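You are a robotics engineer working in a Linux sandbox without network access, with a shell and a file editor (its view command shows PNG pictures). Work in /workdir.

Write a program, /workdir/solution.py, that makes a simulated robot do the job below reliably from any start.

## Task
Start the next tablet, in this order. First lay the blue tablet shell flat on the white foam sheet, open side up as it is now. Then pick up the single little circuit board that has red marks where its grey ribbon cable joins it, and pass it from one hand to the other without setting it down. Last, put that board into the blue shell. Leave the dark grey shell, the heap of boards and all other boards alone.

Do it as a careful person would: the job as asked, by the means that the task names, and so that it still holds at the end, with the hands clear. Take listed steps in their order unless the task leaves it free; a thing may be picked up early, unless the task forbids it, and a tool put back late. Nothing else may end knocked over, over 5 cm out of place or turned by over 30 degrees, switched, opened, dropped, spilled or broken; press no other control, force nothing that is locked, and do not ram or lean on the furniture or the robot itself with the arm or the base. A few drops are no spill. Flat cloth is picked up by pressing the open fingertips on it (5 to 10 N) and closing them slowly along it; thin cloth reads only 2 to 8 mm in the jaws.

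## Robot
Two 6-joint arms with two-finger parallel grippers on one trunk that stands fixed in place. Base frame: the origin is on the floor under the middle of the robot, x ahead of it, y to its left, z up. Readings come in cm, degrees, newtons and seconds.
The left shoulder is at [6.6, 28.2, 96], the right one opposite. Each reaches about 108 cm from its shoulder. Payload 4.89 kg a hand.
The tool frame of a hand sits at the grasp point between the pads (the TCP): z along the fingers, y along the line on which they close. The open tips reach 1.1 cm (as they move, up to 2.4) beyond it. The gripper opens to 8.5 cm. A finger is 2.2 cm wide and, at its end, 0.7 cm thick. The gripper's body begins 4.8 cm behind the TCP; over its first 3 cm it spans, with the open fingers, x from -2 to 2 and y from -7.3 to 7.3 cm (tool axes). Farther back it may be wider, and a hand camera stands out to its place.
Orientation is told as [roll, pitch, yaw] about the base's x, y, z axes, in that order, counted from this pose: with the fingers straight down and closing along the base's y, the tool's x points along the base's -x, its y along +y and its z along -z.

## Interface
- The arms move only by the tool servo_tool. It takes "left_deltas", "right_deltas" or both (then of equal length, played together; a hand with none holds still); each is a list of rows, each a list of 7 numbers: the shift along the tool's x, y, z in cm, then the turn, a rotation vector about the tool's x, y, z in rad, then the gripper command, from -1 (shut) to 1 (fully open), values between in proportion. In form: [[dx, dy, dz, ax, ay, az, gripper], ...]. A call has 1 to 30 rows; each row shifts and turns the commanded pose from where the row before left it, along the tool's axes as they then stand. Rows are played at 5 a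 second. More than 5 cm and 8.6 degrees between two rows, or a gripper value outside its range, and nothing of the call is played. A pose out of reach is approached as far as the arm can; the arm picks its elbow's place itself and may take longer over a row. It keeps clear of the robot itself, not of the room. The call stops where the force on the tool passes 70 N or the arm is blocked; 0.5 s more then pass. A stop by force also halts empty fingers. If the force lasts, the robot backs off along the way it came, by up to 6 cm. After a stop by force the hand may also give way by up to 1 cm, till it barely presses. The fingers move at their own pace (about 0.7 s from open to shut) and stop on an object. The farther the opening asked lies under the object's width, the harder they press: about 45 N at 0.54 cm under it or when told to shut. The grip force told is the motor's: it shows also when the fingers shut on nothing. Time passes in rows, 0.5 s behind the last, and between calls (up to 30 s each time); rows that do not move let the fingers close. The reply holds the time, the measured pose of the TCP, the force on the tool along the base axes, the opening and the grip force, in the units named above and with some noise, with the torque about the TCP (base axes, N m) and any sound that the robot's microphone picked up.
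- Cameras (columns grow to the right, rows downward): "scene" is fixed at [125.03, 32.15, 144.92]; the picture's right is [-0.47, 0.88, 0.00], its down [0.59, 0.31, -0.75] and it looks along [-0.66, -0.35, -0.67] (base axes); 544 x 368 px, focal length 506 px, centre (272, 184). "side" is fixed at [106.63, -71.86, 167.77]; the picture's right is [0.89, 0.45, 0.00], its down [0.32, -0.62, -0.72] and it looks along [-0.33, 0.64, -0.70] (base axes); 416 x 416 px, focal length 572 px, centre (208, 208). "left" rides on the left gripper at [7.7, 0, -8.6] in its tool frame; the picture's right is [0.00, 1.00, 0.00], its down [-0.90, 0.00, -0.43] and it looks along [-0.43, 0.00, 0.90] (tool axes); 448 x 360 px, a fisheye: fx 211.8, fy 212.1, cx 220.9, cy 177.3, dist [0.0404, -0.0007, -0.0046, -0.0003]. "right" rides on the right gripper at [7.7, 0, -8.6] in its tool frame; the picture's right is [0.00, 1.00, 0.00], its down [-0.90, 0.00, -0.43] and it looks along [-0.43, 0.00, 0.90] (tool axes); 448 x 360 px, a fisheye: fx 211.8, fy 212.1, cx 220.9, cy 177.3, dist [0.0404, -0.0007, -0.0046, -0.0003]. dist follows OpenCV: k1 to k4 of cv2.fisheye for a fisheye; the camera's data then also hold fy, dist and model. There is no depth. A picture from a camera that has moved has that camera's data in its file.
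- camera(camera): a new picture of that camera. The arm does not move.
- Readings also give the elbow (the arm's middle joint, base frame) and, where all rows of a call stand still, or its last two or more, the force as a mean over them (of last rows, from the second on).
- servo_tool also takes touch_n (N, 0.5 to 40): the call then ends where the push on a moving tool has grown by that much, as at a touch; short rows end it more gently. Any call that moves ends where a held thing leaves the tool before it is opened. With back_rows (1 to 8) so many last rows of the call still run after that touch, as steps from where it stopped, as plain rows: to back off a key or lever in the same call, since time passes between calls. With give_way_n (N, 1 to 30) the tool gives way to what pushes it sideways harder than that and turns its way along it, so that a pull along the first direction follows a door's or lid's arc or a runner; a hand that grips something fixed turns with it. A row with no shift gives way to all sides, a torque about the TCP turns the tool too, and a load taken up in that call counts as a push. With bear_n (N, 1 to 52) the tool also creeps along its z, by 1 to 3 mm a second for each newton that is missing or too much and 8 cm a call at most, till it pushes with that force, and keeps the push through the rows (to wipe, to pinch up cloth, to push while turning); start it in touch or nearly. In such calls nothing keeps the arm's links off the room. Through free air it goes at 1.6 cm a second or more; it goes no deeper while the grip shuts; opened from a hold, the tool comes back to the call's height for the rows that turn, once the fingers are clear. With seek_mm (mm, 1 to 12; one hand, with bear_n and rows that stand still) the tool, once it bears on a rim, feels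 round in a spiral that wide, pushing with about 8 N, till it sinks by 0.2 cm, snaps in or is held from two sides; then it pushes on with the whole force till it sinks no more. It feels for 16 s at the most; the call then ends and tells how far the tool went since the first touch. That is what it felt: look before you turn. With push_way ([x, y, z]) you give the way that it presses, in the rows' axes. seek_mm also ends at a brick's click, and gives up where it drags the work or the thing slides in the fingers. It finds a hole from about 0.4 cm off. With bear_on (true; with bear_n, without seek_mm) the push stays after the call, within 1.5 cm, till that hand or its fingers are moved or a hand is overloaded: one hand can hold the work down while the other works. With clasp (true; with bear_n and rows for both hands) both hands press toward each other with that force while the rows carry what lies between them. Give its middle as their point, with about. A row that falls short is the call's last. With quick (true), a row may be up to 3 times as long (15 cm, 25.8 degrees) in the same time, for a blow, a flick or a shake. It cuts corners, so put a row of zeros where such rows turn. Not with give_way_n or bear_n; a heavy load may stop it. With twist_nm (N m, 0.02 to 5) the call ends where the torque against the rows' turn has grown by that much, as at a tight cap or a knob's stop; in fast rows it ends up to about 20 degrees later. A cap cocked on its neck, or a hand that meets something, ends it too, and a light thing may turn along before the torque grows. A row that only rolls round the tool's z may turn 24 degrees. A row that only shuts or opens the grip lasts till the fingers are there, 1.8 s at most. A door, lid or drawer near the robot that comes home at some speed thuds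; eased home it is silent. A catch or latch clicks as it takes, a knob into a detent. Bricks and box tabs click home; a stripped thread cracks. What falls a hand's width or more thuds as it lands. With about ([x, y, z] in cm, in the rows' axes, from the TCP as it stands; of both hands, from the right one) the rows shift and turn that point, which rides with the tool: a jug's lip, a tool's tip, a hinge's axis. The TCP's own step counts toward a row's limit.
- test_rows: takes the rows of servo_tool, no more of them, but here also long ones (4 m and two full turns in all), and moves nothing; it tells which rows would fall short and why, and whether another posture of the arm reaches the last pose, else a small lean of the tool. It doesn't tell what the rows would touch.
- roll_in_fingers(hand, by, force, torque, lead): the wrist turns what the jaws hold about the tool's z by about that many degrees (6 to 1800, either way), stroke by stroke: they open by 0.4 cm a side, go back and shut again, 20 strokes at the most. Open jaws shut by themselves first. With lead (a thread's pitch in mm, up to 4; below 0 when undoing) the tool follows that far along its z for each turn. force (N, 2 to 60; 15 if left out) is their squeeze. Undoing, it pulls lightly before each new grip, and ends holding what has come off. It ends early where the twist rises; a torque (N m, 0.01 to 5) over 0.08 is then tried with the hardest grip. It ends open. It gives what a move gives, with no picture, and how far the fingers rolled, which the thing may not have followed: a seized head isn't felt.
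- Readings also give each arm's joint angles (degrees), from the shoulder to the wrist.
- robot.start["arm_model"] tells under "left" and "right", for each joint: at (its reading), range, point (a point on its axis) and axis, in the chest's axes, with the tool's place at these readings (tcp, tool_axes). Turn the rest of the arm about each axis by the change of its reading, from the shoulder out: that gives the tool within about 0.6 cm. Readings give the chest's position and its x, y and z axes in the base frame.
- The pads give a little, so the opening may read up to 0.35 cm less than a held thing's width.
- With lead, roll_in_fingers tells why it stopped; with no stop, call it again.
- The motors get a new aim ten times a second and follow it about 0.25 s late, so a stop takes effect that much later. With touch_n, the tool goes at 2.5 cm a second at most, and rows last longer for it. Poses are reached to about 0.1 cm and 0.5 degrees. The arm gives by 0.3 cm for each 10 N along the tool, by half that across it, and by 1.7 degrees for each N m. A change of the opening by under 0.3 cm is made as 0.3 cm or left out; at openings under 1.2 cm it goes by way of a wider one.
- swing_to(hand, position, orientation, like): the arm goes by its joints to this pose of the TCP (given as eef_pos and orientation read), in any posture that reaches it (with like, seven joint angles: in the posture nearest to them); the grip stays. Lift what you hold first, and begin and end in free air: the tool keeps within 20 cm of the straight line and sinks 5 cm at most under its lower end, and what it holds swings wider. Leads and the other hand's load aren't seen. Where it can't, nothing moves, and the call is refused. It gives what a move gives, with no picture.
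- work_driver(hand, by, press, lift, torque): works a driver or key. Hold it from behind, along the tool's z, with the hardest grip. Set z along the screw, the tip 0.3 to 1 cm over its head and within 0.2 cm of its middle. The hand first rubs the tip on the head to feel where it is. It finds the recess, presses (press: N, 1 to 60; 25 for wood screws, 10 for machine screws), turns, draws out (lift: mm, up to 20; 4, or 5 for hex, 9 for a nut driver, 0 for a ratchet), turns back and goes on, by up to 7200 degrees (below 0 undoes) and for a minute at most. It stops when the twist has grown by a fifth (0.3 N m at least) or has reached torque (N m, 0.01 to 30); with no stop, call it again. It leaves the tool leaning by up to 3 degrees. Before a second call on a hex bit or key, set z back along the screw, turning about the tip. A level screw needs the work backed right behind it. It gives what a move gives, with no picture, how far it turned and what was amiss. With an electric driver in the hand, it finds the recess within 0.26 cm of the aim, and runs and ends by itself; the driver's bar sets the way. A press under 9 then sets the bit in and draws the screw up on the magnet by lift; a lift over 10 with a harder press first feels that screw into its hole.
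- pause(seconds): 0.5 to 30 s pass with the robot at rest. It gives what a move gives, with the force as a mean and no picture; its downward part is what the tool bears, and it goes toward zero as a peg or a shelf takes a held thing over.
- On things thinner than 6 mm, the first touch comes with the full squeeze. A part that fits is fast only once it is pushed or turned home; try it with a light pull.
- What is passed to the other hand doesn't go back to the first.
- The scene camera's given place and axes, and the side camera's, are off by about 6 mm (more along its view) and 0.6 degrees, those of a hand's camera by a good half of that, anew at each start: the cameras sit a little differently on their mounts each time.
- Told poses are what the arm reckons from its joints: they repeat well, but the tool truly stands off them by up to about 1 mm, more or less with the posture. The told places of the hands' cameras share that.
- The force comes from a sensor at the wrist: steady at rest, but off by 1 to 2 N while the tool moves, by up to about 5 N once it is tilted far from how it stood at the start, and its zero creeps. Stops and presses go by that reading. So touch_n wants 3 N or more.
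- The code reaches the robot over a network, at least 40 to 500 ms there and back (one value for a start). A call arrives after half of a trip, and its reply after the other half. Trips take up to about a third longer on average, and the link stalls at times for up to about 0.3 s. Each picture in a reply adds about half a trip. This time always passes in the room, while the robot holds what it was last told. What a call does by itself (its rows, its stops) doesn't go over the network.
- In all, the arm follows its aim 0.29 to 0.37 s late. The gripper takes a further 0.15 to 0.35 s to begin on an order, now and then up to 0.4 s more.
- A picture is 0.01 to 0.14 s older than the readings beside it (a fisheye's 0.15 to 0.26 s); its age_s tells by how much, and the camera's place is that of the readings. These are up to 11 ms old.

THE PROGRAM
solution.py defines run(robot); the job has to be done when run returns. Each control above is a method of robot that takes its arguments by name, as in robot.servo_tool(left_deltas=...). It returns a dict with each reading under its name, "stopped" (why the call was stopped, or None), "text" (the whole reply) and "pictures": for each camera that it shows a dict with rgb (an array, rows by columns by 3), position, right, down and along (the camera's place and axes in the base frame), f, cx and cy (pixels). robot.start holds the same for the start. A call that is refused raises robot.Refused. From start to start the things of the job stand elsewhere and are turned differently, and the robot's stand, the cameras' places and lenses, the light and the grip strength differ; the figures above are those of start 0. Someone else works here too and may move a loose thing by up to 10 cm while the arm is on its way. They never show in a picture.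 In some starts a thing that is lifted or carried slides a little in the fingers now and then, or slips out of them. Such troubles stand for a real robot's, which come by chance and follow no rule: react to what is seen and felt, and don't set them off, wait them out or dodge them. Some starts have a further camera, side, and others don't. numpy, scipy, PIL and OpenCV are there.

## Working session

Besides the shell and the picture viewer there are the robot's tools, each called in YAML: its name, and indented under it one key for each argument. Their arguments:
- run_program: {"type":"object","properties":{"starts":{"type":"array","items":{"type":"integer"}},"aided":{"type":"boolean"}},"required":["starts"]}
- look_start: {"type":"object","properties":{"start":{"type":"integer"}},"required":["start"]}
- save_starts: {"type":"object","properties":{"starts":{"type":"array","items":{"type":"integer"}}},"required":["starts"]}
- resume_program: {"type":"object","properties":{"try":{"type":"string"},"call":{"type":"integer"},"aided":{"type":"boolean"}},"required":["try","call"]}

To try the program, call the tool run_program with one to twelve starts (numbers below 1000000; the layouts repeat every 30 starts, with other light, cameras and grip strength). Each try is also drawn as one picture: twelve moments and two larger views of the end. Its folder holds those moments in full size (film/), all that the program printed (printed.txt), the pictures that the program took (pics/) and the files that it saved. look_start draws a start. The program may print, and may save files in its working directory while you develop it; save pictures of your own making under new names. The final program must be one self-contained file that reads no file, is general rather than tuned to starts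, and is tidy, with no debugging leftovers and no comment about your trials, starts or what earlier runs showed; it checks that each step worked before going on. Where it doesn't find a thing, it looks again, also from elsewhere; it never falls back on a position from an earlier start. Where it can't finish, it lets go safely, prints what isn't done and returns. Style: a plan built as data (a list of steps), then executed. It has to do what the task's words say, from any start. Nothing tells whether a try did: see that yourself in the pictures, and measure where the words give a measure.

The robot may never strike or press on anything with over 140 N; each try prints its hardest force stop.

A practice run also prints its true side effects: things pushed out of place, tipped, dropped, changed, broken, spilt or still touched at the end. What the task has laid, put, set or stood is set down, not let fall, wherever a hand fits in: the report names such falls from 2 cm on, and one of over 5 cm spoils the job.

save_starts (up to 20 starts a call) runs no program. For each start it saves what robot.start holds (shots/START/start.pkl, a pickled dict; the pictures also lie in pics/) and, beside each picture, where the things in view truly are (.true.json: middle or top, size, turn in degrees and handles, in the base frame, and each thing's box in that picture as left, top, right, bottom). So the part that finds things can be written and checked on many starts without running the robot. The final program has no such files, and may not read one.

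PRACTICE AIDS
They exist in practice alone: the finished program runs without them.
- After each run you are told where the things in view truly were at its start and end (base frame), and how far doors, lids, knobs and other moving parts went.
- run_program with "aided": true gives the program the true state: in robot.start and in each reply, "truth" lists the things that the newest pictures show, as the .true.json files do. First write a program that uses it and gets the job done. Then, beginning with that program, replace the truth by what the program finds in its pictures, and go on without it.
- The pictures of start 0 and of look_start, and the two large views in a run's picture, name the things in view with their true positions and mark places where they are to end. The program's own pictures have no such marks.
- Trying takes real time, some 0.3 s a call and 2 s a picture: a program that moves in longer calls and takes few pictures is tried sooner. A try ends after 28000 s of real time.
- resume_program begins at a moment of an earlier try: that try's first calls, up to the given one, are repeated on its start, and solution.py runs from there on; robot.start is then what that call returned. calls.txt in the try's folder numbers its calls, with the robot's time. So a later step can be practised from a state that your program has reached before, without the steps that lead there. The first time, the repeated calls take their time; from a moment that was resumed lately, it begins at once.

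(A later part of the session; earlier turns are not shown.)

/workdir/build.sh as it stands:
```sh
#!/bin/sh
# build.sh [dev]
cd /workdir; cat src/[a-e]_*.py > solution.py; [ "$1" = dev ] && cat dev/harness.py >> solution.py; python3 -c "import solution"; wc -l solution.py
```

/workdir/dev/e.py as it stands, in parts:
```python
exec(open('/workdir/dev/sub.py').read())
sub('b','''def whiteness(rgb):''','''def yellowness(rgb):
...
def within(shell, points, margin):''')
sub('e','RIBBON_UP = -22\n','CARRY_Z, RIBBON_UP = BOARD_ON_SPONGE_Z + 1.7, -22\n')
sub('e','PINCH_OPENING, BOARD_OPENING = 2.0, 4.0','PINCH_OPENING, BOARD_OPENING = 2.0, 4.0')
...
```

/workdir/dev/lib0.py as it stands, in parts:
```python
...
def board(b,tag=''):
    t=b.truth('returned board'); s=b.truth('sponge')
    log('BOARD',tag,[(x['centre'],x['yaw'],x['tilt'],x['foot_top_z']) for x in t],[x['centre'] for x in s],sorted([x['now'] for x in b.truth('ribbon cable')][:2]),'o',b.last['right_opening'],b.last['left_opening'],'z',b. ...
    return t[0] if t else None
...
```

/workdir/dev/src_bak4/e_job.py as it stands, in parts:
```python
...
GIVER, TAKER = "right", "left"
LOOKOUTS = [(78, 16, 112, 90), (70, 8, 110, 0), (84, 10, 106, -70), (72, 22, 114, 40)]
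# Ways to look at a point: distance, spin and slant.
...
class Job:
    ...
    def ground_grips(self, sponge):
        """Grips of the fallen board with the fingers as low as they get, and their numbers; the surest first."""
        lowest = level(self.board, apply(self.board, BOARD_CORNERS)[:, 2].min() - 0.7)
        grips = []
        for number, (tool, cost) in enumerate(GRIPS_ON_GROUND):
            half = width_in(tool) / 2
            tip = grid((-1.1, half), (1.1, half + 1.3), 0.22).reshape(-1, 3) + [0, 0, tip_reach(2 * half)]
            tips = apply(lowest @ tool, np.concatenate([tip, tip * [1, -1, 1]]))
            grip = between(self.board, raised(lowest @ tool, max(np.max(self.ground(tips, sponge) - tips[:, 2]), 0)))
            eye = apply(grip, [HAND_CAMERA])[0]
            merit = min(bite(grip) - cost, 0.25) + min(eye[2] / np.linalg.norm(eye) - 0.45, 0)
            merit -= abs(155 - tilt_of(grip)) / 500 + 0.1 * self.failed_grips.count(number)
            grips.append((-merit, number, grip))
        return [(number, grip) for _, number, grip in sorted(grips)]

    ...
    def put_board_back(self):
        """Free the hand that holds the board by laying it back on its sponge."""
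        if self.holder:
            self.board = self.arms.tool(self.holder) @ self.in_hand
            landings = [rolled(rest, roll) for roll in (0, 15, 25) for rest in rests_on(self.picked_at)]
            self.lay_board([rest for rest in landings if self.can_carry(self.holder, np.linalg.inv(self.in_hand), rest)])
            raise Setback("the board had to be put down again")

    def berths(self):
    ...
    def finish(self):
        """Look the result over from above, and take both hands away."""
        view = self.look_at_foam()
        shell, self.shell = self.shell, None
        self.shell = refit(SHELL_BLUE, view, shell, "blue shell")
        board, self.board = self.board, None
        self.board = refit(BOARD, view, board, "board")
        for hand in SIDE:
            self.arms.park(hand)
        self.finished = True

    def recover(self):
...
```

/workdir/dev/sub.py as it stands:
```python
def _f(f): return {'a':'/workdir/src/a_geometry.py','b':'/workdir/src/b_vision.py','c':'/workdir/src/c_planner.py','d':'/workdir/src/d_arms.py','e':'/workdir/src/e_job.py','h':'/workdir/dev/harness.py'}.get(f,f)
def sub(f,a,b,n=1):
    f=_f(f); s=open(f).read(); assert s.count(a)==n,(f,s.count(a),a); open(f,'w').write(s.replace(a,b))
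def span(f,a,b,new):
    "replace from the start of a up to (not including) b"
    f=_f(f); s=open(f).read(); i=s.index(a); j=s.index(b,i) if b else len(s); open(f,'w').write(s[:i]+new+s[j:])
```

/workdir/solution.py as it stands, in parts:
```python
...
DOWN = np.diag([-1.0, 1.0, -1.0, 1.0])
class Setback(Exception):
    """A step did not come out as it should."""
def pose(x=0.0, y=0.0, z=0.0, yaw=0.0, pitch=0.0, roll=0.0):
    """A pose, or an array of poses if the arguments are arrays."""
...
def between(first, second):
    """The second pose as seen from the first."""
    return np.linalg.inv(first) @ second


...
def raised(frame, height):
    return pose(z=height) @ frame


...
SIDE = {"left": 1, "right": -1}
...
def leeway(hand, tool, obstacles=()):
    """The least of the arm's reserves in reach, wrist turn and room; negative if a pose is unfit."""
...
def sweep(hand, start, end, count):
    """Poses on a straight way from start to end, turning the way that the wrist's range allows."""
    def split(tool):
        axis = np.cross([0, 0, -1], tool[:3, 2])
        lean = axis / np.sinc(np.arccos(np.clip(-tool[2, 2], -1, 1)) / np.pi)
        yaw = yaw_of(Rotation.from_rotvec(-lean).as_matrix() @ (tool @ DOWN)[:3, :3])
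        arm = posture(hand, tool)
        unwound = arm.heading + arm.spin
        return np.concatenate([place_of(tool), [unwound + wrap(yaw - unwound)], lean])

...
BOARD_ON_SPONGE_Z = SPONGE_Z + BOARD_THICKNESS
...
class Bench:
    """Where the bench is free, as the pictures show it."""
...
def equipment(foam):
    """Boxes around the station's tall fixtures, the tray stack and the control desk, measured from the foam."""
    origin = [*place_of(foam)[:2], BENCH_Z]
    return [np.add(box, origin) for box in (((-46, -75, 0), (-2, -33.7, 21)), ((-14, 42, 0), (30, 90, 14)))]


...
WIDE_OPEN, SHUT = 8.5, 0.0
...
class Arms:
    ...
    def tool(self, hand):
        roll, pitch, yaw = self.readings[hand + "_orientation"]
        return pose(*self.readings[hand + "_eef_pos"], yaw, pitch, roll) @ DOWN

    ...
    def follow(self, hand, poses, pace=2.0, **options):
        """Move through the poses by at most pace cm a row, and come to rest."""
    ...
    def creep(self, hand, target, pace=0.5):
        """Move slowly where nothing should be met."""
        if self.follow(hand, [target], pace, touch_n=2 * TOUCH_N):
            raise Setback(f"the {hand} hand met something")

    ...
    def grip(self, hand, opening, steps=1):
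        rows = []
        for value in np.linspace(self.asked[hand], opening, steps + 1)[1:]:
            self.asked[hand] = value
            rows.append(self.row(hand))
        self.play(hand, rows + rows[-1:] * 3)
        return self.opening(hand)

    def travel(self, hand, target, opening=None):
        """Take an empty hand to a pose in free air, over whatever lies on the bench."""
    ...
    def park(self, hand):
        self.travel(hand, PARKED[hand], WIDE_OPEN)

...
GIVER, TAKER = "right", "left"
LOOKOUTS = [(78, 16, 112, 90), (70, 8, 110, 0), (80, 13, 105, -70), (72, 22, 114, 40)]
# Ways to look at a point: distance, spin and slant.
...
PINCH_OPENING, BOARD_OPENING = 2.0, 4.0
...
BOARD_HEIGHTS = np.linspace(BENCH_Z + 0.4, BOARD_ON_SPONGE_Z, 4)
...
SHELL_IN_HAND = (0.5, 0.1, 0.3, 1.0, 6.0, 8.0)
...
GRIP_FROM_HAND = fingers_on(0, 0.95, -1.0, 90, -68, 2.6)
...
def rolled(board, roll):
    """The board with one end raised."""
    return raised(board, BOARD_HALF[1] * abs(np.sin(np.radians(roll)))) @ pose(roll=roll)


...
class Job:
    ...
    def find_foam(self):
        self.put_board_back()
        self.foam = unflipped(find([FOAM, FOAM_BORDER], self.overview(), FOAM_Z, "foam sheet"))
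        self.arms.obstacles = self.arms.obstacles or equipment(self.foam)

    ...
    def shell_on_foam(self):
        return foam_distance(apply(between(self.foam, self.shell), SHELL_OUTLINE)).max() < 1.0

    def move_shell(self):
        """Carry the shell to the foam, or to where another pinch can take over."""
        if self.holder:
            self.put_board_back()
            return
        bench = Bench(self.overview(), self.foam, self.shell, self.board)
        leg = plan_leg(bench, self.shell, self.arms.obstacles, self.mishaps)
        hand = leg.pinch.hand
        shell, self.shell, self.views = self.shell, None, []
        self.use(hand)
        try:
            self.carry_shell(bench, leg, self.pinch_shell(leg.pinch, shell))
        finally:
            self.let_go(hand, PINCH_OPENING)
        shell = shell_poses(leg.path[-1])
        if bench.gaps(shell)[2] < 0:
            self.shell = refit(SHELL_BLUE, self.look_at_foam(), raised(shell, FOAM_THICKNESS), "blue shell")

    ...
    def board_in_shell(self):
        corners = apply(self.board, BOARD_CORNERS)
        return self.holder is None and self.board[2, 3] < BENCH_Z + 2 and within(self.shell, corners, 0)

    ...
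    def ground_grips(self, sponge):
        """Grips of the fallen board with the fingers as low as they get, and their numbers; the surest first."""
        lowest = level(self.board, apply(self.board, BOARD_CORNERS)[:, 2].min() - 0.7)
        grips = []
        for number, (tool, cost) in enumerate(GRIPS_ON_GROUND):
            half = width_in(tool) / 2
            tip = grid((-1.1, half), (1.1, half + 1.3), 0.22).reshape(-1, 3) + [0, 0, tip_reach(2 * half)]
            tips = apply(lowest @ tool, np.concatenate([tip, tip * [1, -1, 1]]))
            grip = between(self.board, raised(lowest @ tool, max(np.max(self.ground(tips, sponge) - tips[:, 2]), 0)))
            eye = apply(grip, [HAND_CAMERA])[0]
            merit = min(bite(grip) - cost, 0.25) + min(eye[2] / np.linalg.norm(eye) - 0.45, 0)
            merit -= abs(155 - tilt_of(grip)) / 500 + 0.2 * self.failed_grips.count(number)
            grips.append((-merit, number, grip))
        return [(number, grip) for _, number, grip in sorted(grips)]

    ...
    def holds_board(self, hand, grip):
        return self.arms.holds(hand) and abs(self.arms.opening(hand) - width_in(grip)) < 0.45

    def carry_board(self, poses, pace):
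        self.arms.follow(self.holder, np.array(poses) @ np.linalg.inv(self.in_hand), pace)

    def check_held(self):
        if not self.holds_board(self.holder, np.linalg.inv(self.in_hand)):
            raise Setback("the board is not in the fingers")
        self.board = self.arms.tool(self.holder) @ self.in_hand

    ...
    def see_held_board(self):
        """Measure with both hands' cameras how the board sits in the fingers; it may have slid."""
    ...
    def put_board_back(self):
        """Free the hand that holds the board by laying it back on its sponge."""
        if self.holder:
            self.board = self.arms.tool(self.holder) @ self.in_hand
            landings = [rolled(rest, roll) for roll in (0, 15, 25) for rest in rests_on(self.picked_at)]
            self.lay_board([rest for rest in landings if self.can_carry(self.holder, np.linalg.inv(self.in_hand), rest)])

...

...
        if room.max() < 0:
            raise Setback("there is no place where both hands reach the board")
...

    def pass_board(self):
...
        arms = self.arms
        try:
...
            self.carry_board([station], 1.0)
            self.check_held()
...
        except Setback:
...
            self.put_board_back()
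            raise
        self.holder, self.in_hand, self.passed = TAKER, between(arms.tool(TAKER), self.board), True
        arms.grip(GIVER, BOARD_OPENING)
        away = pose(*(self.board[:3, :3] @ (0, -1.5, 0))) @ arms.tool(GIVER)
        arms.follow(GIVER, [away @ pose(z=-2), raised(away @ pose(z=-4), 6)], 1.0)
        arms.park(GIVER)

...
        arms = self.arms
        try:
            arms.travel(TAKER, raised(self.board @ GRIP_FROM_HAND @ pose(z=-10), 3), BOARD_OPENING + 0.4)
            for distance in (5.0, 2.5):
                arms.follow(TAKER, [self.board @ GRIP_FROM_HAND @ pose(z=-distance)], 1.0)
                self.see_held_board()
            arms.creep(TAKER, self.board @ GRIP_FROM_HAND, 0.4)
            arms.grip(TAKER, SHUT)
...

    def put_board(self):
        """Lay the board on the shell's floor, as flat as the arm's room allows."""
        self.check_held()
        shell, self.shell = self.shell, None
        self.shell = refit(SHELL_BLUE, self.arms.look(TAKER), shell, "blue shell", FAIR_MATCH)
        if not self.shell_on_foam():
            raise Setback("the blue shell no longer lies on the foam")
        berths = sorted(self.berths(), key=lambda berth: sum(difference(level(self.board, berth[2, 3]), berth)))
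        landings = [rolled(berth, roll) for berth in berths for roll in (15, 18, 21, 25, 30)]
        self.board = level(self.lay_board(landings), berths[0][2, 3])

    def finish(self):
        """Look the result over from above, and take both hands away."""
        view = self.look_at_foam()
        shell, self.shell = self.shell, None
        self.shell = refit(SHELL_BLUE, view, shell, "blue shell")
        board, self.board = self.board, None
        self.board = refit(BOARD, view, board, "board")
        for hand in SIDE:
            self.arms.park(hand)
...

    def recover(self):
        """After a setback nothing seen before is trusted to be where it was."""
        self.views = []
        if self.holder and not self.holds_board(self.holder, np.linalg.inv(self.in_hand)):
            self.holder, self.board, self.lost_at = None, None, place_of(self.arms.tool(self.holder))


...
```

```bash
cd /workdir && dev/lg 021_start8 230 | sed -n '/FORCED late/,$p' | grep "===\|!!!\|GRASP\|SPONGE\|board(\|sponge(" | sed -E 's/the commanded.*//; s/array//g' | cut -c1-200 | head -48
```

```text
 248.8 === put the board into the shell
 248.8 !!! Setback('the blue shell is not where it was expected')
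 248.8 === find the blue shell
 256.4 #105 left 30 [71.49 -9.75 83.22] [-31.9 46.9 106.8] F-1.0 o 2.48 board([73.6 -11.2 81.5] 42.0 27 [80.4 82.7])
 258.1 #106 left 4 [69.59 -10.05 83.3] [-32.2 47.7 109.2] F-0.7 o 2.48 board([71.8 -11.4 81.7] 45.0 27 [80.5 82.8])
 260.6 #107 left 8 [69.67 -9.78 82.42] [0.4 53.2 140.0] F-0.1 o 2.48 board([71.6 -11.4 80.7] 50.0 14 [80.0 81.4])
 263.6 #108 left 30 t4 [69.7 -9.78 81.34] [0.4 53.4 139.9] F2.8 o 2.48 STOP11 touch board([71.6 -11.4 79.6] 50.0 14 [78.9 80.3])
 264.9 #109 left 2 [69.66 -9.79 81.38] [0.4 53.3 139.9] F2.0 o 2.48 board([71.6 -11.4 79.7] 50.0 14 [78.9 80.4])
 266.9 #110 left 4 [69.65 -9.79 81.39] [0.4 53.3 139.9] F0.1 o 3.88 board([71.7 -11.0 79.4] 50.0 0 [79.2 79.5]) sponge([72.3 -10.1 77.6])
 268.6 #111 left 4 [69.68 -9.78 84.35] [0.4 53.3 139.9] F-0.5 o 3.92 board([71.7 -10.9 79.4] 49.0 0 [79.2 79.5])
 268.6 !!! Setback('the board had to be put down again')
 268.6 === find the board with the red marks
 298.1 === find the blue shell
 332.0 === fetch the board if it has fallen
 336.1 fit SPONGE 1 [ 72.8 -13.3 79.2 23.38 0. 0. ] score 0.59 seen 0.97 ERR [ 0.5 -3.2 1.6 23.38 0. ] 
 336.1 !!! Setback('the sponge is not where it was expected')
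 336.1 === fetch the board if it has fallen
 355.3 fit SPONGE 1 [ 73. -13.35 79.2 25.71 0. 0. ] score 0.58 seen 0.98 ERR [ 0.7 -3.25 1.6 25.71 0. ] 
 355.3 !!! Setback('the sponge is not where it was expected')
 355.3 === fetch the board if it has fallen
 378.3 fit SPONGE 1 [ 72.27 -10.1 79.2 94.48 0. 0. ] score 0.70 seen 1.00 ERR [-0.03 -0. 1.6 94.48 0. ] 
 378.3 GRASP left True [28] w 2.6 bite 0.40 up [-0.02 0.42 0.91]
 396.9 #165 left 11 t4 [70.14 -9.59 81.03] [-0.2 24.9 139.9] F4.2 o 3.74 board([71.6 -10.9 79.4] 49.0 4 [79.0 79.7])
 401.4 #167 left 9 [70.12 -9.52 81.08] [0.0 25.1 139.9] F4.6 o 2.55 board([71.8 -10.9 79.3] 50.0 4 [79.0 79.6]) sponge([72.2 -10.1 77.6])
 404.3 #168 left 10 [69.79 -10.06 82.55] [-25.0 22.5 129.8] F-0.3 o 2.52 board([72.0 -10.8 80.5] 51.0 21 [79.8 81.2]) sponge([72.2 -10.2 77.6])
 406.6 #169 left 30 [75.73 -9.3 82.54] [-24.6 22.1 121.9] F0.0 o 1.85 STOP9 held thing left board([77.1 -9.8 77.8] 68.0 45 [76.0 79.6])
 408.4 !!! Setback('the left arm stopped: STOP9 held thing left the tool; 
 408.4 === find the board with the red marks
 437.8 === find the blue shell
 468.8 === fetch the board if it has fallen
 472.7 fit SPONGE 1 [ 72.12 -10.15 79.2 89.16 0. 0. ] score 0.96 seen 1.00 ERR [-0.08 0.05 1.6 89.16 0. ] 
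 472.7 GRASP left True [36] w 2.6 bite 0.45 up [-0.11 0.71 0.69]
 490.4 #204 left 11 t4 [75.52 -9.18 80.86] [1.4 -0.2 -20.6] F3.9 o 3.71 STOP11 touch board([77.0 -9.9 77.7] 70.0 42 [76.0 79.4])
 491.7 #205 left 2 [75.54 -9.19 80.91] [1.4 -0.2 -20.6] F3.5 o 3.71 board([77.0 -9.9 77.7] 70.0 43 [76.0 79.4])
 495.4 #206 left 9 [75.52 -9.18 80.94] [1.2 -0.4 -20.6] F3.7 o 2.52 board([77.1 -9.8 77.7] 69.0 41 [76.0 79.3]) sponge([72.3 -10.1 77.7])
 499.3 #207 left 15 [75.01 -10.54 85.38] [28.5 -0.2 -20.8] F-1.6 o 2.52 board([77.1 -9.7 82.4] 69.0 47 [80.5 84.4]) sponge([72.3 -9.9 77.6])
 504.2 #208 left 20 [91.17 -6.05 84.4] [29.7 -24.9 -93.1] F0.7 o 2.48 board([92.6 -8.8 82.4] 10.0 29 [81.2 83.6])
 507.7 #209 left 13 [91.56 -6.07 80.22] [6.6 -28.0 -75.6] F1.1 o 2.48 board([92.6 -8.9 78.0] 17.0 15 [77.2 78.8])
 510.7 #210 left 23 t4 [91.66 -6.05 79.06] [6.3 -28.1 -75.5] F2.6 o 2.48 STOP11 touch board([92.7 -8.9 77.0] 17.0 12 [76.3 77.6])
 512.0 #211 left 2 [91.69 -6.05 79.16] [6.4 -28.1 -75.5] F1.1 o 2.48 board([92.7 -8.9 77.1] 17.0 12 [76.4 77.8])
 514.1 #212 left 4 [91.69 -6.05 79.15] [6.4 -28.1 -75.5] F1.4 o 3.92 board([92.7 -8.8 76.5] 18.0 0 [76.3 76.6])
 515.9 === find the board with the red marks
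 545.7 === find the blue shell
 580.0 === check the result and clear the hands
```

```bash
cd /workdir && cp -r src dev/src_bak4 && cat > /tmp/ed.py <<'EOF'
exec(open('/workdir/dev/sub.py').read())
sub('e','(84, 10, 106, -70)','(80, 13, 105, -70)')
sub('e','+ 0.1 * self.failed_grips.count(number)','+ 0.2 * self.failed_grips.count(number)')
sub('e','''            raise Setback("the board had to be put down again")
''','')
sub('e','''        self.put_board_back()
        bench = Bench(''','''        if self.holder:
            self.put_board_back()
            return
        bench = Bench(''')
sub('e','        self.finished = True\n','        self.finished = self.shell_on_foam() and self.board_in_shell()\n')
span('e','    def pass_board(self):','    def put_board(self):','''    def station(self):
        """The board's pose for the pass: low above the shell, with its ribbon held up clear of the rim."""
        berths, obstacles = np.array(self.berths())[:, None], self.arms.obstacles
        stations = raised(berths, PASS_HEIGHT) @ pose(pitch=RIBBON_UP, roll=[18, 14, 22, 10])
        room = np.minimum(leeway(GIVER, stations @ np.linalg.inv(self.in_hand), obstacles),
                          leeway(TAKER, stations @ GRIP_FROM_HAND, obstacles))
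        room = np.minimum(room, 1 + leeway(TAKER, rolled(berths, 21) @ GRIP_FROM_HAND, obstacles))
        if room.max() < 0:
            raise Setback("there is no place where both hands reach the board")
        return stations.reshape(-1, 4, 4)[np.argmax(np.minimum(room, 1.5))]

    def pass_board(self):
        """Hand the board over. If that fails it goes back on its sponge, to be picked up anew."""
        arms = self.arms
        try:
            station = self.station()
            above = raised(station, 0.7) @ np.linalg.inv(self.in_hand)
            arms.follow(GIVER, sweep(GIVER, arms.tool(GIVER), above, 20), 1.3)
            self.carry_board([station], 1.0)
            self.check_held()
            self.take_board()
        except Setback:
            self.recover()
            self.put_board_back()
            raise
        self.holder, self.in_hand, self.passed = TAKER, between(arms.tool(TAKER), self.board), True
        arms.grip(GIVER, BOARD_OPENING)
        away = pose(*(self.board[:3, :3] @ (0, -1.5, 0))) @ arms.tool(GIVER)
        arms.follow(GIVER, [away @ pose(z=-2), raised(away @ pose(z=-4), 6)], 1.0)
        arms.park(GIVER)

    def take_board(self):
        """Shut the taker's fingers on the free end of the held board, or withdraw them."""
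        arms = self.arms
        try:
            arms.travel(TAKER, raised(self.board @ GRIP_FROM_HAND @ pose(z=-10), 3), BOARD_OPENING + 0.4)
            for distance in (5.0, 2.5):
                arms.follow(TAKER, [self.board @ GRIP_FROM_HAND @ pose(z=-distance)], 1.0)
                self.see_held_board()
            arms.creep(TAKER, self.board @ GRIP_FROM_HAND, 0.4)
            arms.grip(TAKER, SHUT)
            if not self.holds_board(TAKER, GRIP_FROM_HAND):
                raise Setback(f"the {TAKER} hand did not get the board")
        except Setback:
            arms.grip(TAKER, BOARD_OPENING + 0.4)
            arms.follow(TAKER, [arms.tool(TAKER) @ pose(z=-6)], 1.0)
            arms.park(TAKER)
            raise

''')
sub('e','CARRY_Z, RIBBON_UP = BOARD_ON_SPONGE_Z + 1.7, -22','CARRY_Z, PASS_HEIGHT, RIBBON_UP = BOARD_ON_SPONGE_Z + 1.7, 3.8, -22')
EOF
python3 /tmp/ed.py && ./build.sh && python3 - <<'EOF'
exec(open('/workdir/dev/common.py').read())
for x,y,z,yaw in LOOKOUTS:
    print([round(float(leeway(h,pose(x,SIDE[h]*y+6,z,-SIDE[h]*yaw)@DOWN,equipment(pose(97.1+dx,-8.3+dy)))),1) for h in SIDE for dx,dy in ((0,0),(5,5),(-5,-5))])
import re,ast
s=open('/workdir/solution.py').read()
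for i,l in enumerate(s.split('\n'),1):
    if len(l)>120: print(i,len(l),l.strip()[:70])
t=ast.parse(s); names=set()
for n in ast.walk(t):
    if isinstance(n,(ast.FunctionDef,ast.ClassDef)): names.add(n.name)
    if isinstance(n,ast.Name) and isinstance(n.ctx,ast.Store): names.add(n.id)
    if isinstance(n,ast.Attribute) and isinstance(n.ctx,ast.Store): names.add(n.attr)
print('unused',[n for n in names if len(re.findall(r'\b'+n+r'\b',s))<2])
EOF
```

```text
1344 solution.py
[5.3, 5.3, 5.3, 1.8, 1.8, 1.8]
[10.6, 10.6, 10.6, 5.7, 5.7, 5.7]
[6.3, 6.3, 6.3, 2.3, 2.3, 2.3]
[10.3, 10.3, 10.3, 7.4, 7.4, 7.4]
441 121 slopes = np.array([(compare(state + steps * np.eye(9)[i], shown, blur)
557 122 return [measure(outline).min(-1) for measure in (self.clutter_distance
575 131 return np.where(depth > 3.5, pinch.cost + 100 * (depth > BENCH_DEPTH -
826 123 sightings = [fit(pattern, views, guess) for pattern in patterns for gu
1087 142 height = BENCH_Z + FOAM_THICKNESS * (foam_distance(on_foam) < 0) + np.
1215 121 self.lay_board([rest for rest in landings if self.can_carry(self.holde
1221 136 poses = [axis @ pose(x, y, 0, yaw) for x, y in ((-4.5, -1), (-4.5, 0.5
unused ['run']
```

```bash
cd /workdir && cat build.sh && cat dev/sub.py && awk 'length>120 {print FILENAME": "FNR": "length}' src/*.py && wc -l src/*.py
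```

```text
#!/bin/sh
# build.sh [dev]
cd /workdir; cat src/[a-e]_*.py > solution.py; [ "$1" = dev ] && cat dev/harness.py >> solution.py; python3 -c "import solution"; wc -l solution.py
def _f(f): return {'a':'/workdir/src/a_geometry.py','b':'/workdir/src/b_vision.py','c':'/workdir/src/c_planner.py','d':'/workdir/src/d_arms.py','e':'/workdir/src/e_job.py','h':'/workdir/dev/harness.py'}.get(f,f)
def sub(f,a,b,n=1):
    f=_f(f); s=open(f).read(); assert s.count(a)==n,(f,s.count(a),a); open(f,'w').write(s.replace(a,b))
def span(f,a,b,new):
    "replace from the start of a up to (not including) b"
    f=_f(f); s=open(f).read(); i=s.index(a); j=s.index(b,i) if b else len(s); open(f,'w').write(s[:i]+new+s[j:])
src/b_vision.py: 278: 121
src/c_planner.py: 66: 122
src/c_planner.py: 84: 131
src/e_job.py: 37: 123
src/e_job.py: 298: 142
src/e_job.py: 426: 121
src/e_job.py: 432: 136
  163 src/a_geometry.py
  328 src/b_vision.py
  162 src/c_planner.py
  136 src/d_arms.py
  555 src/e_job.py
 1344 total
```

```bash
cd /workdir && cat src/a_geometry.py src/b_vision.py
```

```text
"""Start the next tablet: shell onto the foam, board from hand to hand, board into the shell.

Lengths are in cm, angles in degrees, poses are 4x4 matrices in the base frame.
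"""
from collections import namedtuple
from operator import attrgetter

import cv2
import numpy as np
from scipy import ndimage, sparse
from scipy.sparse.csgraph import dijkstra
from scipy.spatial.transform import Rotation

# ---------------------------------------------------------------- geometry

BENCH_Z = 76.0
DOWN = np.diag([-1.0, 1.0, -1.0, 1.0])


class Setback(Exception):
    """A step did not come out as it should."""


def pose(x=0.0, y=0.0, z=0.0, yaw=0.0, pitch=0.0, roll=0.0):
    """A pose, or an array of poses if the arguments are arrays."""
    values = np.stack(np.broadcast_arrays(x, y, z, roll, pitch, yaw), -1).astype(float)
    flat = values.reshape(-1, 6)
    result = np.tile(np.eye(4), (len(flat), 1, 1))
    result[:, :3, :3] = Rotation.from_euler("xyz", flat[:, 3:], degrees=True).as_matrix()
    result[:, :3, 3] = flat[:, :3]
    return result.reshape(values.shape[:-1] + (4, 4))


def place_of(frame):
    return frame[..., :3, 3]


def yaw_of(frame):
    return np.degrees(np.arctan2(frame[..., 1, 0], frame[..., 0, 0]))


def roll_of(frame):
    return np.degrees(np.arctan2(frame[..., 2, 1], frame[..., 2, 2]))


def tilt_of(frame):
    return np.degrees(np.arccos(np.clip(frame[..., 2, 2], -1, 1)))


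def wrap(angle, period=360):
    return (angle + period / 2) % period - period / 2


def between(first, second):
    """The second pose as seen from the first."""
    return np.linalg.inv(first) @ second


def apply(frame, points):
    """Points (n x 3) given in a frame, or in each of many frames, in base coordinates."""
    return np.asarray(points, float) @ np.swapaxes(frame[..., :3, :3], -1, -2) + frame[..., None, :3, 3]


def difference(first, second):
    """Distance and angle from one pose to another."""
    step = between(first, second)
    return np.linalg.norm(place_of(step)), np.degrees(Rotation.from_matrix(step[:3, :3]).magnitude())


def blend(first, second, share):
    step = between(first, second)
    part = pose(*(share * place_of(step)))
    part[:3, :3] = Rotation.from_rotvec(share * Rotation.from_matrix(step[:3, :3]).as_rotvec()).as_matrix()
    return first @ part


def raised(frame, height):
    return pose(z=height) @ frame


def box_distance(points, low, high):
    """Distance of points from a box along the axes; negative inside."""
    excess = np.maximum(np.asarray(low) - points, points - np.asarray(high))
    return np.linalg.norm(np.maximum(excess, 0), axis=-1) + np.minimum(excess.max(-1), 0)


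# ---------------------------------------------------------------- the arms' reach and room

SIDE = {"left": 1, "right": -1}
ARM_BASE = np.array([6.0, 42.0, 96.0])
WRIST_TO_TCP, WRIST_LINK, WRIST_OFFSET = 24.2, 10.0, 13.4
MAX_SPAN, MAX_SPIN = 80.5, 172.0
HAND_CAMERA = np.array([7.7, 0.0, -8.6])
HAND_BALLS = np.array([[7.7, 0, -8.6, 2.2], [-4.8, 0, -9.0, 2.6], [0, 4.5, -6.0, 2.4], [0, -4.5, -6.0, 2.4],
                       [0, 0, -10.0, 4.2], [0, 0, -17.0, 4.5]])
JOINT_RADIUS = 5.5
Posture = namedtuple("Posture", "span heading spin joints")


def tip_reach(opening):
    """How far the fingertips stand beyond the TCP; they swing on an arc as they close."""
    link = 5.715
    return 2.4 - link + np.sqrt(link ** 2 - (opening / 2 - 0.6) ** 2)


def fingers_on(x, y, z, yaw, lean, opening):
    """The tool pose whose lowest fingertip corners flank a point.

    The fingers close across the direction yaw, the camera sits against it, and so does a positive lean.
    """
    corner = pose(1.1 * np.sign(lean), 0, tip_reach(opening))
    return pose(x, y, z, yaw, -lean) @ DOWN @ np.linalg.inv(corner)


def both_ways(x, y, z, yaw, lean, opening):
    """The same place of the fingers with the camera on either side."""
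    return [fingers_on(x, y, z, yaw + 180, -lean, opening), fingers_on(x, y, z, yaw, lean, opening)]


def posture(hand, tool):
    """The arm's stretch, heading, last joint and wrist joints' places for tool poses."""
    side = SIDE[hand]
    base = ARM_BASE * [1, side, 1]
    wrist = place_of(tool) - WRIST_TO_TCP * tool[..., :3, 2]
    x, y = wrist[..., 0] - base[0], wrist[..., 1] - base[1]
    heading = np.arctan2(y, x) + side * np.arcsin(np.minimum(WRIST_OFFSET / np.hypot(x, y), 1))
    across = np.stack([-np.sin(heading), np.cos(heading), np.zeros_like(heading)], -1)
    link = np.cross(tool[..., :3, 2], across)
    link /= np.linalg.norm(link, axis=-1, keepdims=True)
    inner = wrist - WRIST_LINK * link
    outer = inner + side * WRIST_OFFSET * across
    spin = np.arctan2(-(link * tool[..., :3, 1]).sum(-1), -(link * tool[..., :3, 0]).sum(-1))
    return Posture(np.linalg.norm(outer - base, axis=-1), np.degrees(heading), np.degrees(spin),
                   np.stack([wrist, inner, outer], -2))


def leeway(hand, tool, obstacles=()):
    """The least of the arm's reserves in reach, wrist turn and room; negative if a pose is unfit."""
    arm = posture(hand, tool)
    centres = np.concatenate([apply(tool, HAND_BALLS[:, :3]), arm.joints], -2)
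    radii = np.append(HAND_BALLS[:, 3], [JOINT_RADIUS] * 3)
    reserves = [MAX_SPAN - arm.span, (MAX_SPIN - np.abs(arm.spin)) / 5,
                (centres[..., 2] - radii).min(-1) - BENCH_Z - 2.5]
    reserves += [(box_distance(centres, low, high) - radii).min(-1) for low, high in obstacles]
    return np.min(reserves, axis=0)


def sweep(hand, start, end, count):
    """Poses on a straight way from start to end, turning the way that the wrist's range allows."""
    def split(tool):
        axis = np.cross([0, 0, -1], tool[:3, 2])
        lean = axis / np.sinc(np.arccos(np.clip(-tool[2, 2], -1, 1)) / np.pi)
        yaw = yaw_of(Rotation.from_rotvec(-lean).as_matrix() @ (tool @ DOWN)[:3, :3])
        arm = posture(hand, tool)
        unwound = arm.heading + arm.spin
        return np.concatenate([place_of(tool), [unwound + wrap(yaw - unwound)], lean])

    values = np.linspace(split(start), split(end), count + 1)[1:]
    poses = pose(*values[:, :4].T) @ DOWN
    poses[:, :3, :3] = Rotation.from_rotvec(values[:, 4:]).as_matrix() @ poses[:, :3, :3]
    return poses


# ---------------------------------------------------------------- what the things look like

def blueness(rgb):
    return np.clip(np.log((rgb[..., 2] + 8) / (rgb[..., 1] + 8)), -0.2, 0.7)


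def greenness(rgb):
    return np.log((rgb[..., 1] + 8) / (rgb[..., 0] + 8))


def yellowness(rgb):
    return np.clip(np.log((rgb[..., 1] + 8) / (rgb[..., 2] + 8)), 0, 0.6)


def whiteness(rgb):
    return np.log(rgb.min(-1) + 30)


def brightness(rgb):
    return np.log(rgb.mean(-1) + 30)


def redness(rgb):
    return np.log((rgb[..., 0] + 8) / (rgb[..., 1:].max(-1) + 8))


def grid(low, high, step):
    """Points of the plane z = 0, indexed [x, y]."""
    x, y = np.meshgrid(*(np.arange(a, b + step / 2, step) for a, b in zip(low, high)), indexing="ij")
    return np.stack([x, y, np.zeros_like(x)], -1)


def patch(points, x, y):
    return box_distance(points[..., :2], (x[0], y[0]), (x[1], y[1])) <= 0


def disc(points, centre, radius):
    return np.linalg.norm(points[..., :2] - centre, axis=-1) <= radius


FOAM_HALF, FOAM_SKEW = np.array([14.25, 9.35]), np.array([[1.0, 0.025], [0.112, 1.0]])
SHELL_HALF = np.array([7.3, 11.8])
SPONGE_HALF = np.array([4.5, 3.0])
BOARD_HALF = np.array([1.3, 2.2])
BOARD_CORNERS = np.array([(x, y, 0) for x in (-1, 1) for y in (-1, 1)]) * [*BOARD_HALF, 0]
RIBBON_TIP = 14.5


def foam_distance(points):
    """Distance from the slightly skew outline of the foam, in its own frame; negative inside."""
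    return box_distance(points[..., :2] @ FOAM_SKEW, -FOAM_HALF, FOAM_HALF)


def draw_foam(points):
    """A white sheet, long along x."""
    edge = foam_distance(points)
    return edge < 0, edge < 1.5


def draw_foam_border(points):
    """What still shows of the sheet when the shell lies on it."""
    edge = foam_distance(points)
    return edge < 0, np.abs(edge) < 1.0


def draw_shell(points, grey_value=0.35):
    """Blue, long along y, with a grey plate in the middle and a grey end toward -y."""
    edge = box_distance(points[..., :2], 0.8 - SHELL_HALF, SHELL_HALF - 0.8) - 0.8
    grey = (patch(points, (-6.1, 3.35), (-7.1, 6.55)) | patch(points, (-6.6, 2.1), (-11.4, -7.4))
            | patch(points, (2.1, 7.0), (-11.4, -8.7)) | patch(points, (2.1, 3.35), (-7.9, -7.4)))
    return np.where(grey, grey_value, edge < 0), edge < 1.5


def draw_shell_blue(points):
    """The blue parts alone, for when anything may lie behind the shell."""
    return draw_shell(points, 0)


def draw_sponge(points):
    """The grass-green pad under the board, long along x."""
    edge = box_distance(points[..., :2], -SPONGE_HALF, SPONGE_HALF)
    return edge < 0, edge < 2.5


def draw_board(points):
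    """A dark board with bright parts, long along y; its ribbon leaves toward +x."""
    parts = [((-1.22, 0.1), (-2.12, -1.48)), ((0.28, 1.15), (-2.12, -1.58)), ((-1.27, -0.62), (-0.4, 0.4)),
             ((-0.15, 0.55), (-0.75, 0.72)), ((-1.22, -0.24), (1.5, 2.12)), ((0.52, 1.15), (1.55, 2.12))]
    rings = [(-0.85, 1.15), (-0.85, -1.15), (0.08, 1.83)]
    ribbon = patch(points, (1.3, 4.0), (-0.4, 0.4))
    bright = np.any([patch(points, *part) for part in parts] + [disc(points, ring, 0.28) for ring in rings], 0)
    values = bright + 0.5 * patch(points, (0.85, 1.1), (-0.6, 0.6)) + 0.9 * ribbon
    weights = np.where(patch(points, (-1.3, 1.3), (-2.2, 2.2)), 1, 0.3 * patch(points, (-1.8, 4.0), (-2.7, 2.7)))
    return values, weights


def draw_board_face(points):
    """The board alone, for when anything may lie behind it."""
    return draw_board(points)[0], patch(points, (-1.3, 1.3), (-2.2, 2.2))


def draw_marks(points):
    """The red line across the board where its ribbon joins it."""
    line = np.interp(points[..., 1], (-1.5, -0.9, 0.3, 1.6), (0.3, 0.8, 0.62, 1.0))
    return (np.abs(points[..., 0] - line) < 0.15) & (np.abs(points[..., 1]) < 1.5), patch(points, (-1.2, 1.2), (-2, 2))


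class Pattern:
    """The look of a flat thing in one picture feature, on a grid in the thing's own frame.

    With any_ground, whatever shows less of the feature than the pattern's blank parts counts as blank.
    """

    def __init__(self, draw, feature, radius, step, contrast, any_ground=False):
        self.feature, self.step, self.contrast, self.any_ground = feature, step, contrast, any_ground
        self.points = grid((-radius, -radius), (radius, radius), step)
        fine = [draw(self.points + shift) for shift in grid((-step / 3,) * 2, (step / 3,) * 2, step / 3).reshape(-1, 3)]
        self.values, self.weights = np.mean(np.array(fine, np.float32), 0)


FOAM = Pattern(draw_foam, whiteness, 20.0, 0.25, 0.25)
FOAM_BORDER = Pattern(draw_foam_border, whiteness, 20.0, 0.25, 0.25)
SHELL = Pattern(draw_shell, blueness, 15.5, 0.25, 0.06)
SHELL_BLUE = Pattern(draw_shell_blue, blueness, 15.5, 0.25, 0.06, any_ground=True)
SPONGE = Pattern(draw_sponge, yellowness, 8.5, 0.25, 0.08)
BOARD = Pattern(draw_board, brightness, 5.0, 0.1, 0.1)
BOARD_FACE = Pattern(draw_board_face, brightness, 2.5, 0.1, 0.1)
MARKS = Pattern(draw_marks, redness, 2.5, 0.1, 0.03)
FOAM_Z, SHELL_Z, SPONGE_Z = BENCH_Z + 0.05, BENCH_Z + 0.35, BENCH_Z + 3.2
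BOARD_THICKNESS = 0.3
BOARD_ON_SPONGE_Z = SPONGE_Z + BOARD_THICKNESS


# ---------------------------------------------------------------- finding them in pictures

class View:
    """A picture. One from a hand's camera also knows the fingers and the mount's error in tool axes."""

    def __init__(self, picture, tool=None, opening=None, mount=None):
        self.lens, self.tool, self.opening, self.mount = picture, tool, opening, mount
        self.rgb = np.asarray(picture["rgb"], np.float32)
        self.axes = np.column_stack([picture[name] for name in ("right", "down", "along")])
        self.features = {}

    def origin(self):
        return np.asarray(self.lens["position"]) + (0 if self.tool is None else self.tool[:3, :3] @ self.mount)

    def pixels(self, points):
        x, y, z = ((points - self.origin()) @ self.axes).T
        lens = self.lens
        if lens.get("model") == "fisheye":
            radius = np.hypot(x, y) + 1e-9
            angle = np.arctan2(radius, z)
            scale = angle * np.polyval([*lens["dist"][::-1], 1], angle ** 2) / radius
        else:
            scale = 1 / np.maximum(z, 1e-3)
        return np.array([lens["cy"] + lens.get("fy", lens["f"]) * y * scale, lens["cx"] + lens["f"] * x * scale])

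    def sample(self, feature, points):
        if feature not in self.features:
            self.features[feature] = feature(self.rgb)
        return ndimage.map_coordinates(self.features[feature], self.pixels(points), order=1, mode="nearest")

    def faces(self, frame):
        """Whether a flat thing in this pose, or in each of many, shows the camera its upper side."""
        sight = self.origin() - place_of(frame)
        return (sight * frame[..., :3, 2]).sum(-1) > 0.25 * np.linalg.norm(sight, axis=-1)

    def sees(self, points):
        """Which points lie in the picture and not behind the camera's own gripper."""
        rows, columns = self.pixels(points)
        height, width = self.rgb.shape[:2]
        seen = (rows > 1) & (rows < height - 2) & (columns > 1) & (columns < width - 2)
        if self.tool is None:
            return seen
        seen &= np.hypot(rows - self.lens["cy"], columns - self.lens["cx"]) < 0.51 * width
        eye = HAND_CAMERA + self.mount
        rays = apply(np.linalg.inv(self.tool), points) - eye
        rays[:, 1] = np.abs(rays[:, 1] + eye[1])
        eye[1] = 0
        inner, tip = self.opening / 2, tip_reach(self.opening)
        for low, high in [((-1.4, inner - 0.1, -6), (1.4, inner + 1.3, tip + 0.3)),
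                          ((-2.0, inner - 0.1, -9), (2.0, inner + 3.6, tip - 4.0)),
                          ((-2.2, min(inner, 2.0) - 0.1, -12), (2.2, 8, tip - 6.8)),
                          ((-3.5, -1, -12), (3.5, 4.5, -6.2))]:
            shares = np.sort([(low - eye) / (rays + 1e-9), (high - eye) / (rays + 1e-9)], 0)
            seen &= shares[0].max(-1) > np.minimum(shares[1].min(-1), 1)
        return seen


def top_views(views, feature, points):
    """A feature of each view laid out on a grid of points; NaN where the view does not show them."""
    flat = points.reshape(-1, 3)
    layers = [np.where(view.sees(flat), view.sample(feature, flat), np.nan) for view in views]
    return np.ma.masked_invalid(np.reshape(layers, (len(views),) + points.shape[:2]))


def search(pattern, views, low, high, z, count=1, coarse=2):
    """The poses in a level rectangle where the views, taken together, look most like the pattern."""
    step = coarse * pattern.step
    border = len(pattern.values) // 2 * pattern.step
    points = grid(np.subtract(low, border), np.add(high, border), step) + [0, 0, z]
    merged = np.ma.median(top_views(views, pattern.feature, points), 0)
    if not merged.count():
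        return []
    image = ndimage.gaussian_filter(merged.filled(np.ma.median(merged)), 0.6).astype(np.float32)
    yaws = np.arange(0, 360, 6)
    smooth = ndimage.gaussian_filter(pattern.values, 0.7 * coarse)
    scores = []
    for yaw in yaws:
        values, weights = (ndimage.rotate(layer, yaw, reshape=False, order=1)[::coarse, ::coarse]
                           for layer in (smooth, pattern.weights))
        weights = weights / weights.sum()
        values = values - (weights * values).sum()
        mean, square, product = (cv2.matchTemplate(a, b, cv2.TM_CCORR) for a, b in
                                 ((image, weights), (image ** 2, weights), (image, weights * values)))
        spread = np.maximum(square - mean ** 2, 0) + pattern.contrast ** 2
        scores.append(product / np.sqrt(spread * (weights * values ** 2).sum()))
    best, turn = np.max(scores, 0), np.argmax(scores, 0)
    peaks = np.argwhere(best == ndimage.maximum_filter(best, int(border / step)))
    peaks = sorted(map(tuple, peaks), key=lambda peak: -best[peak])[:count]
    return [pose(*(np.asarray(low) + step * np.array(peak)), z, yaws[turn[peak]]) for peak in peaks]


Sighting = namedtuple("Sighting", "pose score seen")
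score_of = attrgetter("score")
LYING = (3.0, 3.0, 0, 15.0, 0, 0)


def mismatch(pattern, view, frame, weights, blur):
    """The difference of picture and pattern, both blurred, freed of shading and brought to unit contrast."""
    used = weights > 0
    picture = np.zeros_like(weights)
    picture[used] = view.sample(pattern.feature, apply(frame, pattern.points[used]))
    blank = picture[used & (pattern.values == 0)]
    if pattern.any_ground and blank.size:
        picture = np.maximum(picture, np.percentile(blank, 70))
    cover = cv2.GaussianBlur(weights, (0, 0), blur)[used]
    share = weights[used] / weights.sum()
    ramps = pattern.points[used] + [0, 0, 1]
    layers = []
    for layer, floor in ((picture, pattern.contrast / 3), (pattern.values, 0.02)):
        layer = cv2.GaussianBlur(layer * weights, (0, 0), blur)[used] / cover
        layer = layer - ramps @ np.linalg.solve(ramps.T * share @ ramps, ramps.T @ (share * layer))
        layers.append(layer / np.sqrt(share @ layer ** 2 + floor ** 2))
    return layers[0] - layers[1], share @ (layers[0] * layers[1])


def fit(pattern, views, guess, freedom=LYING, mount=None, blurs=(3.0, 1.5), pivot=np.eye(4)):
    """Move the pattern from a guess till it matches the views best.

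    freedom tells how far each of x, y, z, yaw, pitch and roll may be expected to change, at a pivot
    in the thing's own frame. A camera mount that is given is adjusted along, in place.
    """
    spreads = np.append(freedom, [0 if mount is None else 0.5] * 3)
    free = np.flatnonzero(spreads)
    steps = np.array([0.02] * 3 + [0.3] * 3 + [0.02] * 3)
    state = np.append(np.zeros(6), np.zeros(3) if mount is None else mount)

    def moved(values):
        return guess @ pivot @ pose(*values[:6]) @ np.linalg.inv(pivot)

    def compare(values, shown, blur):
        if mount is not None:
            mount[:] = values[6:]
        results = [mismatch(pattern, view, moved(values), weights, blur) for view, weights in shown]
        return np.concatenate([result[0] for result in results]), [result[1] for result in results]

    for blur in blurs:
        points = apply(moved(state), pattern.points.reshape(-1, 3))
        shown = [(view, pattern.weights * view.sees(points).reshape(pattern.weights.shape)) for view in views]
        shown = [(view, weights) for view, weights in shown if weights.sum() > 0.2 * pattern.weights.sum()]
        if not shown:
            return Sighting(guess, 0.0, 0.0)
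        weight = np.concatenate([weights[weights > 0] for _, weights in shown]) / blur ** 2
        for _ in range(8):
            error = compare(state, shown, blur)[0]
            slopes = np.array([(compare(state + steps * np.eye(9)[i], shown, blur)[0] - error) / steps[i] for i in free])
            trusted = slopes * weight / (1 + (error / 0.7) ** 2)
            prior = 1 / spreads[free] ** 2
            change = np.linalg.solve(trusted @ slopes.T + np.diag(prior), trusted @ error + prior * state[free])
            state[free] -= change
            if np.all(np.abs(change) < steps[free] / 2):
                break
    scores = compare(state, shown, blurs[-1])[1]
    seen = [weights.sum() / pattern.weights.sum() for _, weights in shown]
    return Sighting(moved(state), np.average(scores, weights=seen), max(seen))


def likeness(pattern, views, frames):
    """How well the pattern, in each of many poses, correlates with the views that face it."""
    used = pattern.weights > 0
    used[1::2] = used[:, 1::2] = False
    values = ndimage.gaussian_filter(pattern.values, 1.5)[used]
    values = (values - values.mean()) / values.std() / len(values)
    points = apply(frames, pattern.points[used]).reshape(-1, 3)
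    pictures = [view.sample(pattern.feature, points).reshape(len(frames), -1) for view in views]
    return sum(view.faces(frames) * (picture @ values) / np.hypot(picture.std(1), pattern.contrast)
               for view, picture in zip(views, pictures))


ATTITUDES = pose(0, 0, 0, *np.meshgrid(np.arange(0, 360, 10), (-25, 0, 25), (-62, -45, -25, 0, 25, 45, 62)))
AROUND_MARKS = (ATTITUDES.reshape(-1, 1, 4, 4) @ pose(-0.65, (-0.4, 0, 0.4, 0.8))).reshape(-1, 4, 4)
JOGS = pose(*(np.vstack([np.zeros(6), np.eye(6), -np.eye(6)]) * (0.12, 0.15, 0.2, 4, 6, 6)).T)


def marked_board(views, spot, heights, freedom=(1.0, 1.0, 0, 10.0, 10.0, 10.0)):
    """The board around the reddest place near a spot, however it leans; its marks count in the score."""
    guesses = []
    for z in heights:
        points = grid(spot[:2] - 7, spot[:2] + 7, 0.1) + [0, 0, z]
        red = np.maximum(top_views(views, redness, points).filled(0), 0).mean(0)
        guesses.extend(pose(*points.reshape(-1, 3)[np.argmax(ndimage.gaussian_filter(red ** 3, 12))]) @ AROUND_MARKS)

    def scores(frames):
        return likeness(BOARD_FACE, views, frames) + 0.5 * likeness(MARKS, views, frames)

    guesses = np.array(guesses)
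    for count in (200, 100, 100, 50, 50, 20, 20, 20, 10, 3):
        jogged = guesses[np.argsort(-scores(guesses))[:count], None] @ JOGS
        guesses = jogged[np.arange(count), scores(jogged.reshape(-1, 4, 4)).reshape(count, -1).argmax(1)]
    sightings = []
    for guess in guesses:
        facing = [view for view in views if view.faces(guess)]
        board = fit(BOARD_FACE, facing, guess, freedom)
        marks = fit(MARKS, facing, board.pose, (0.1, 0.1, 0, 0, 0, 0), blurs=(1.5,))
        sightings.append(board._replace(score=min(board.score, marks.score)))
    return max(sightings, key=score_of)
```

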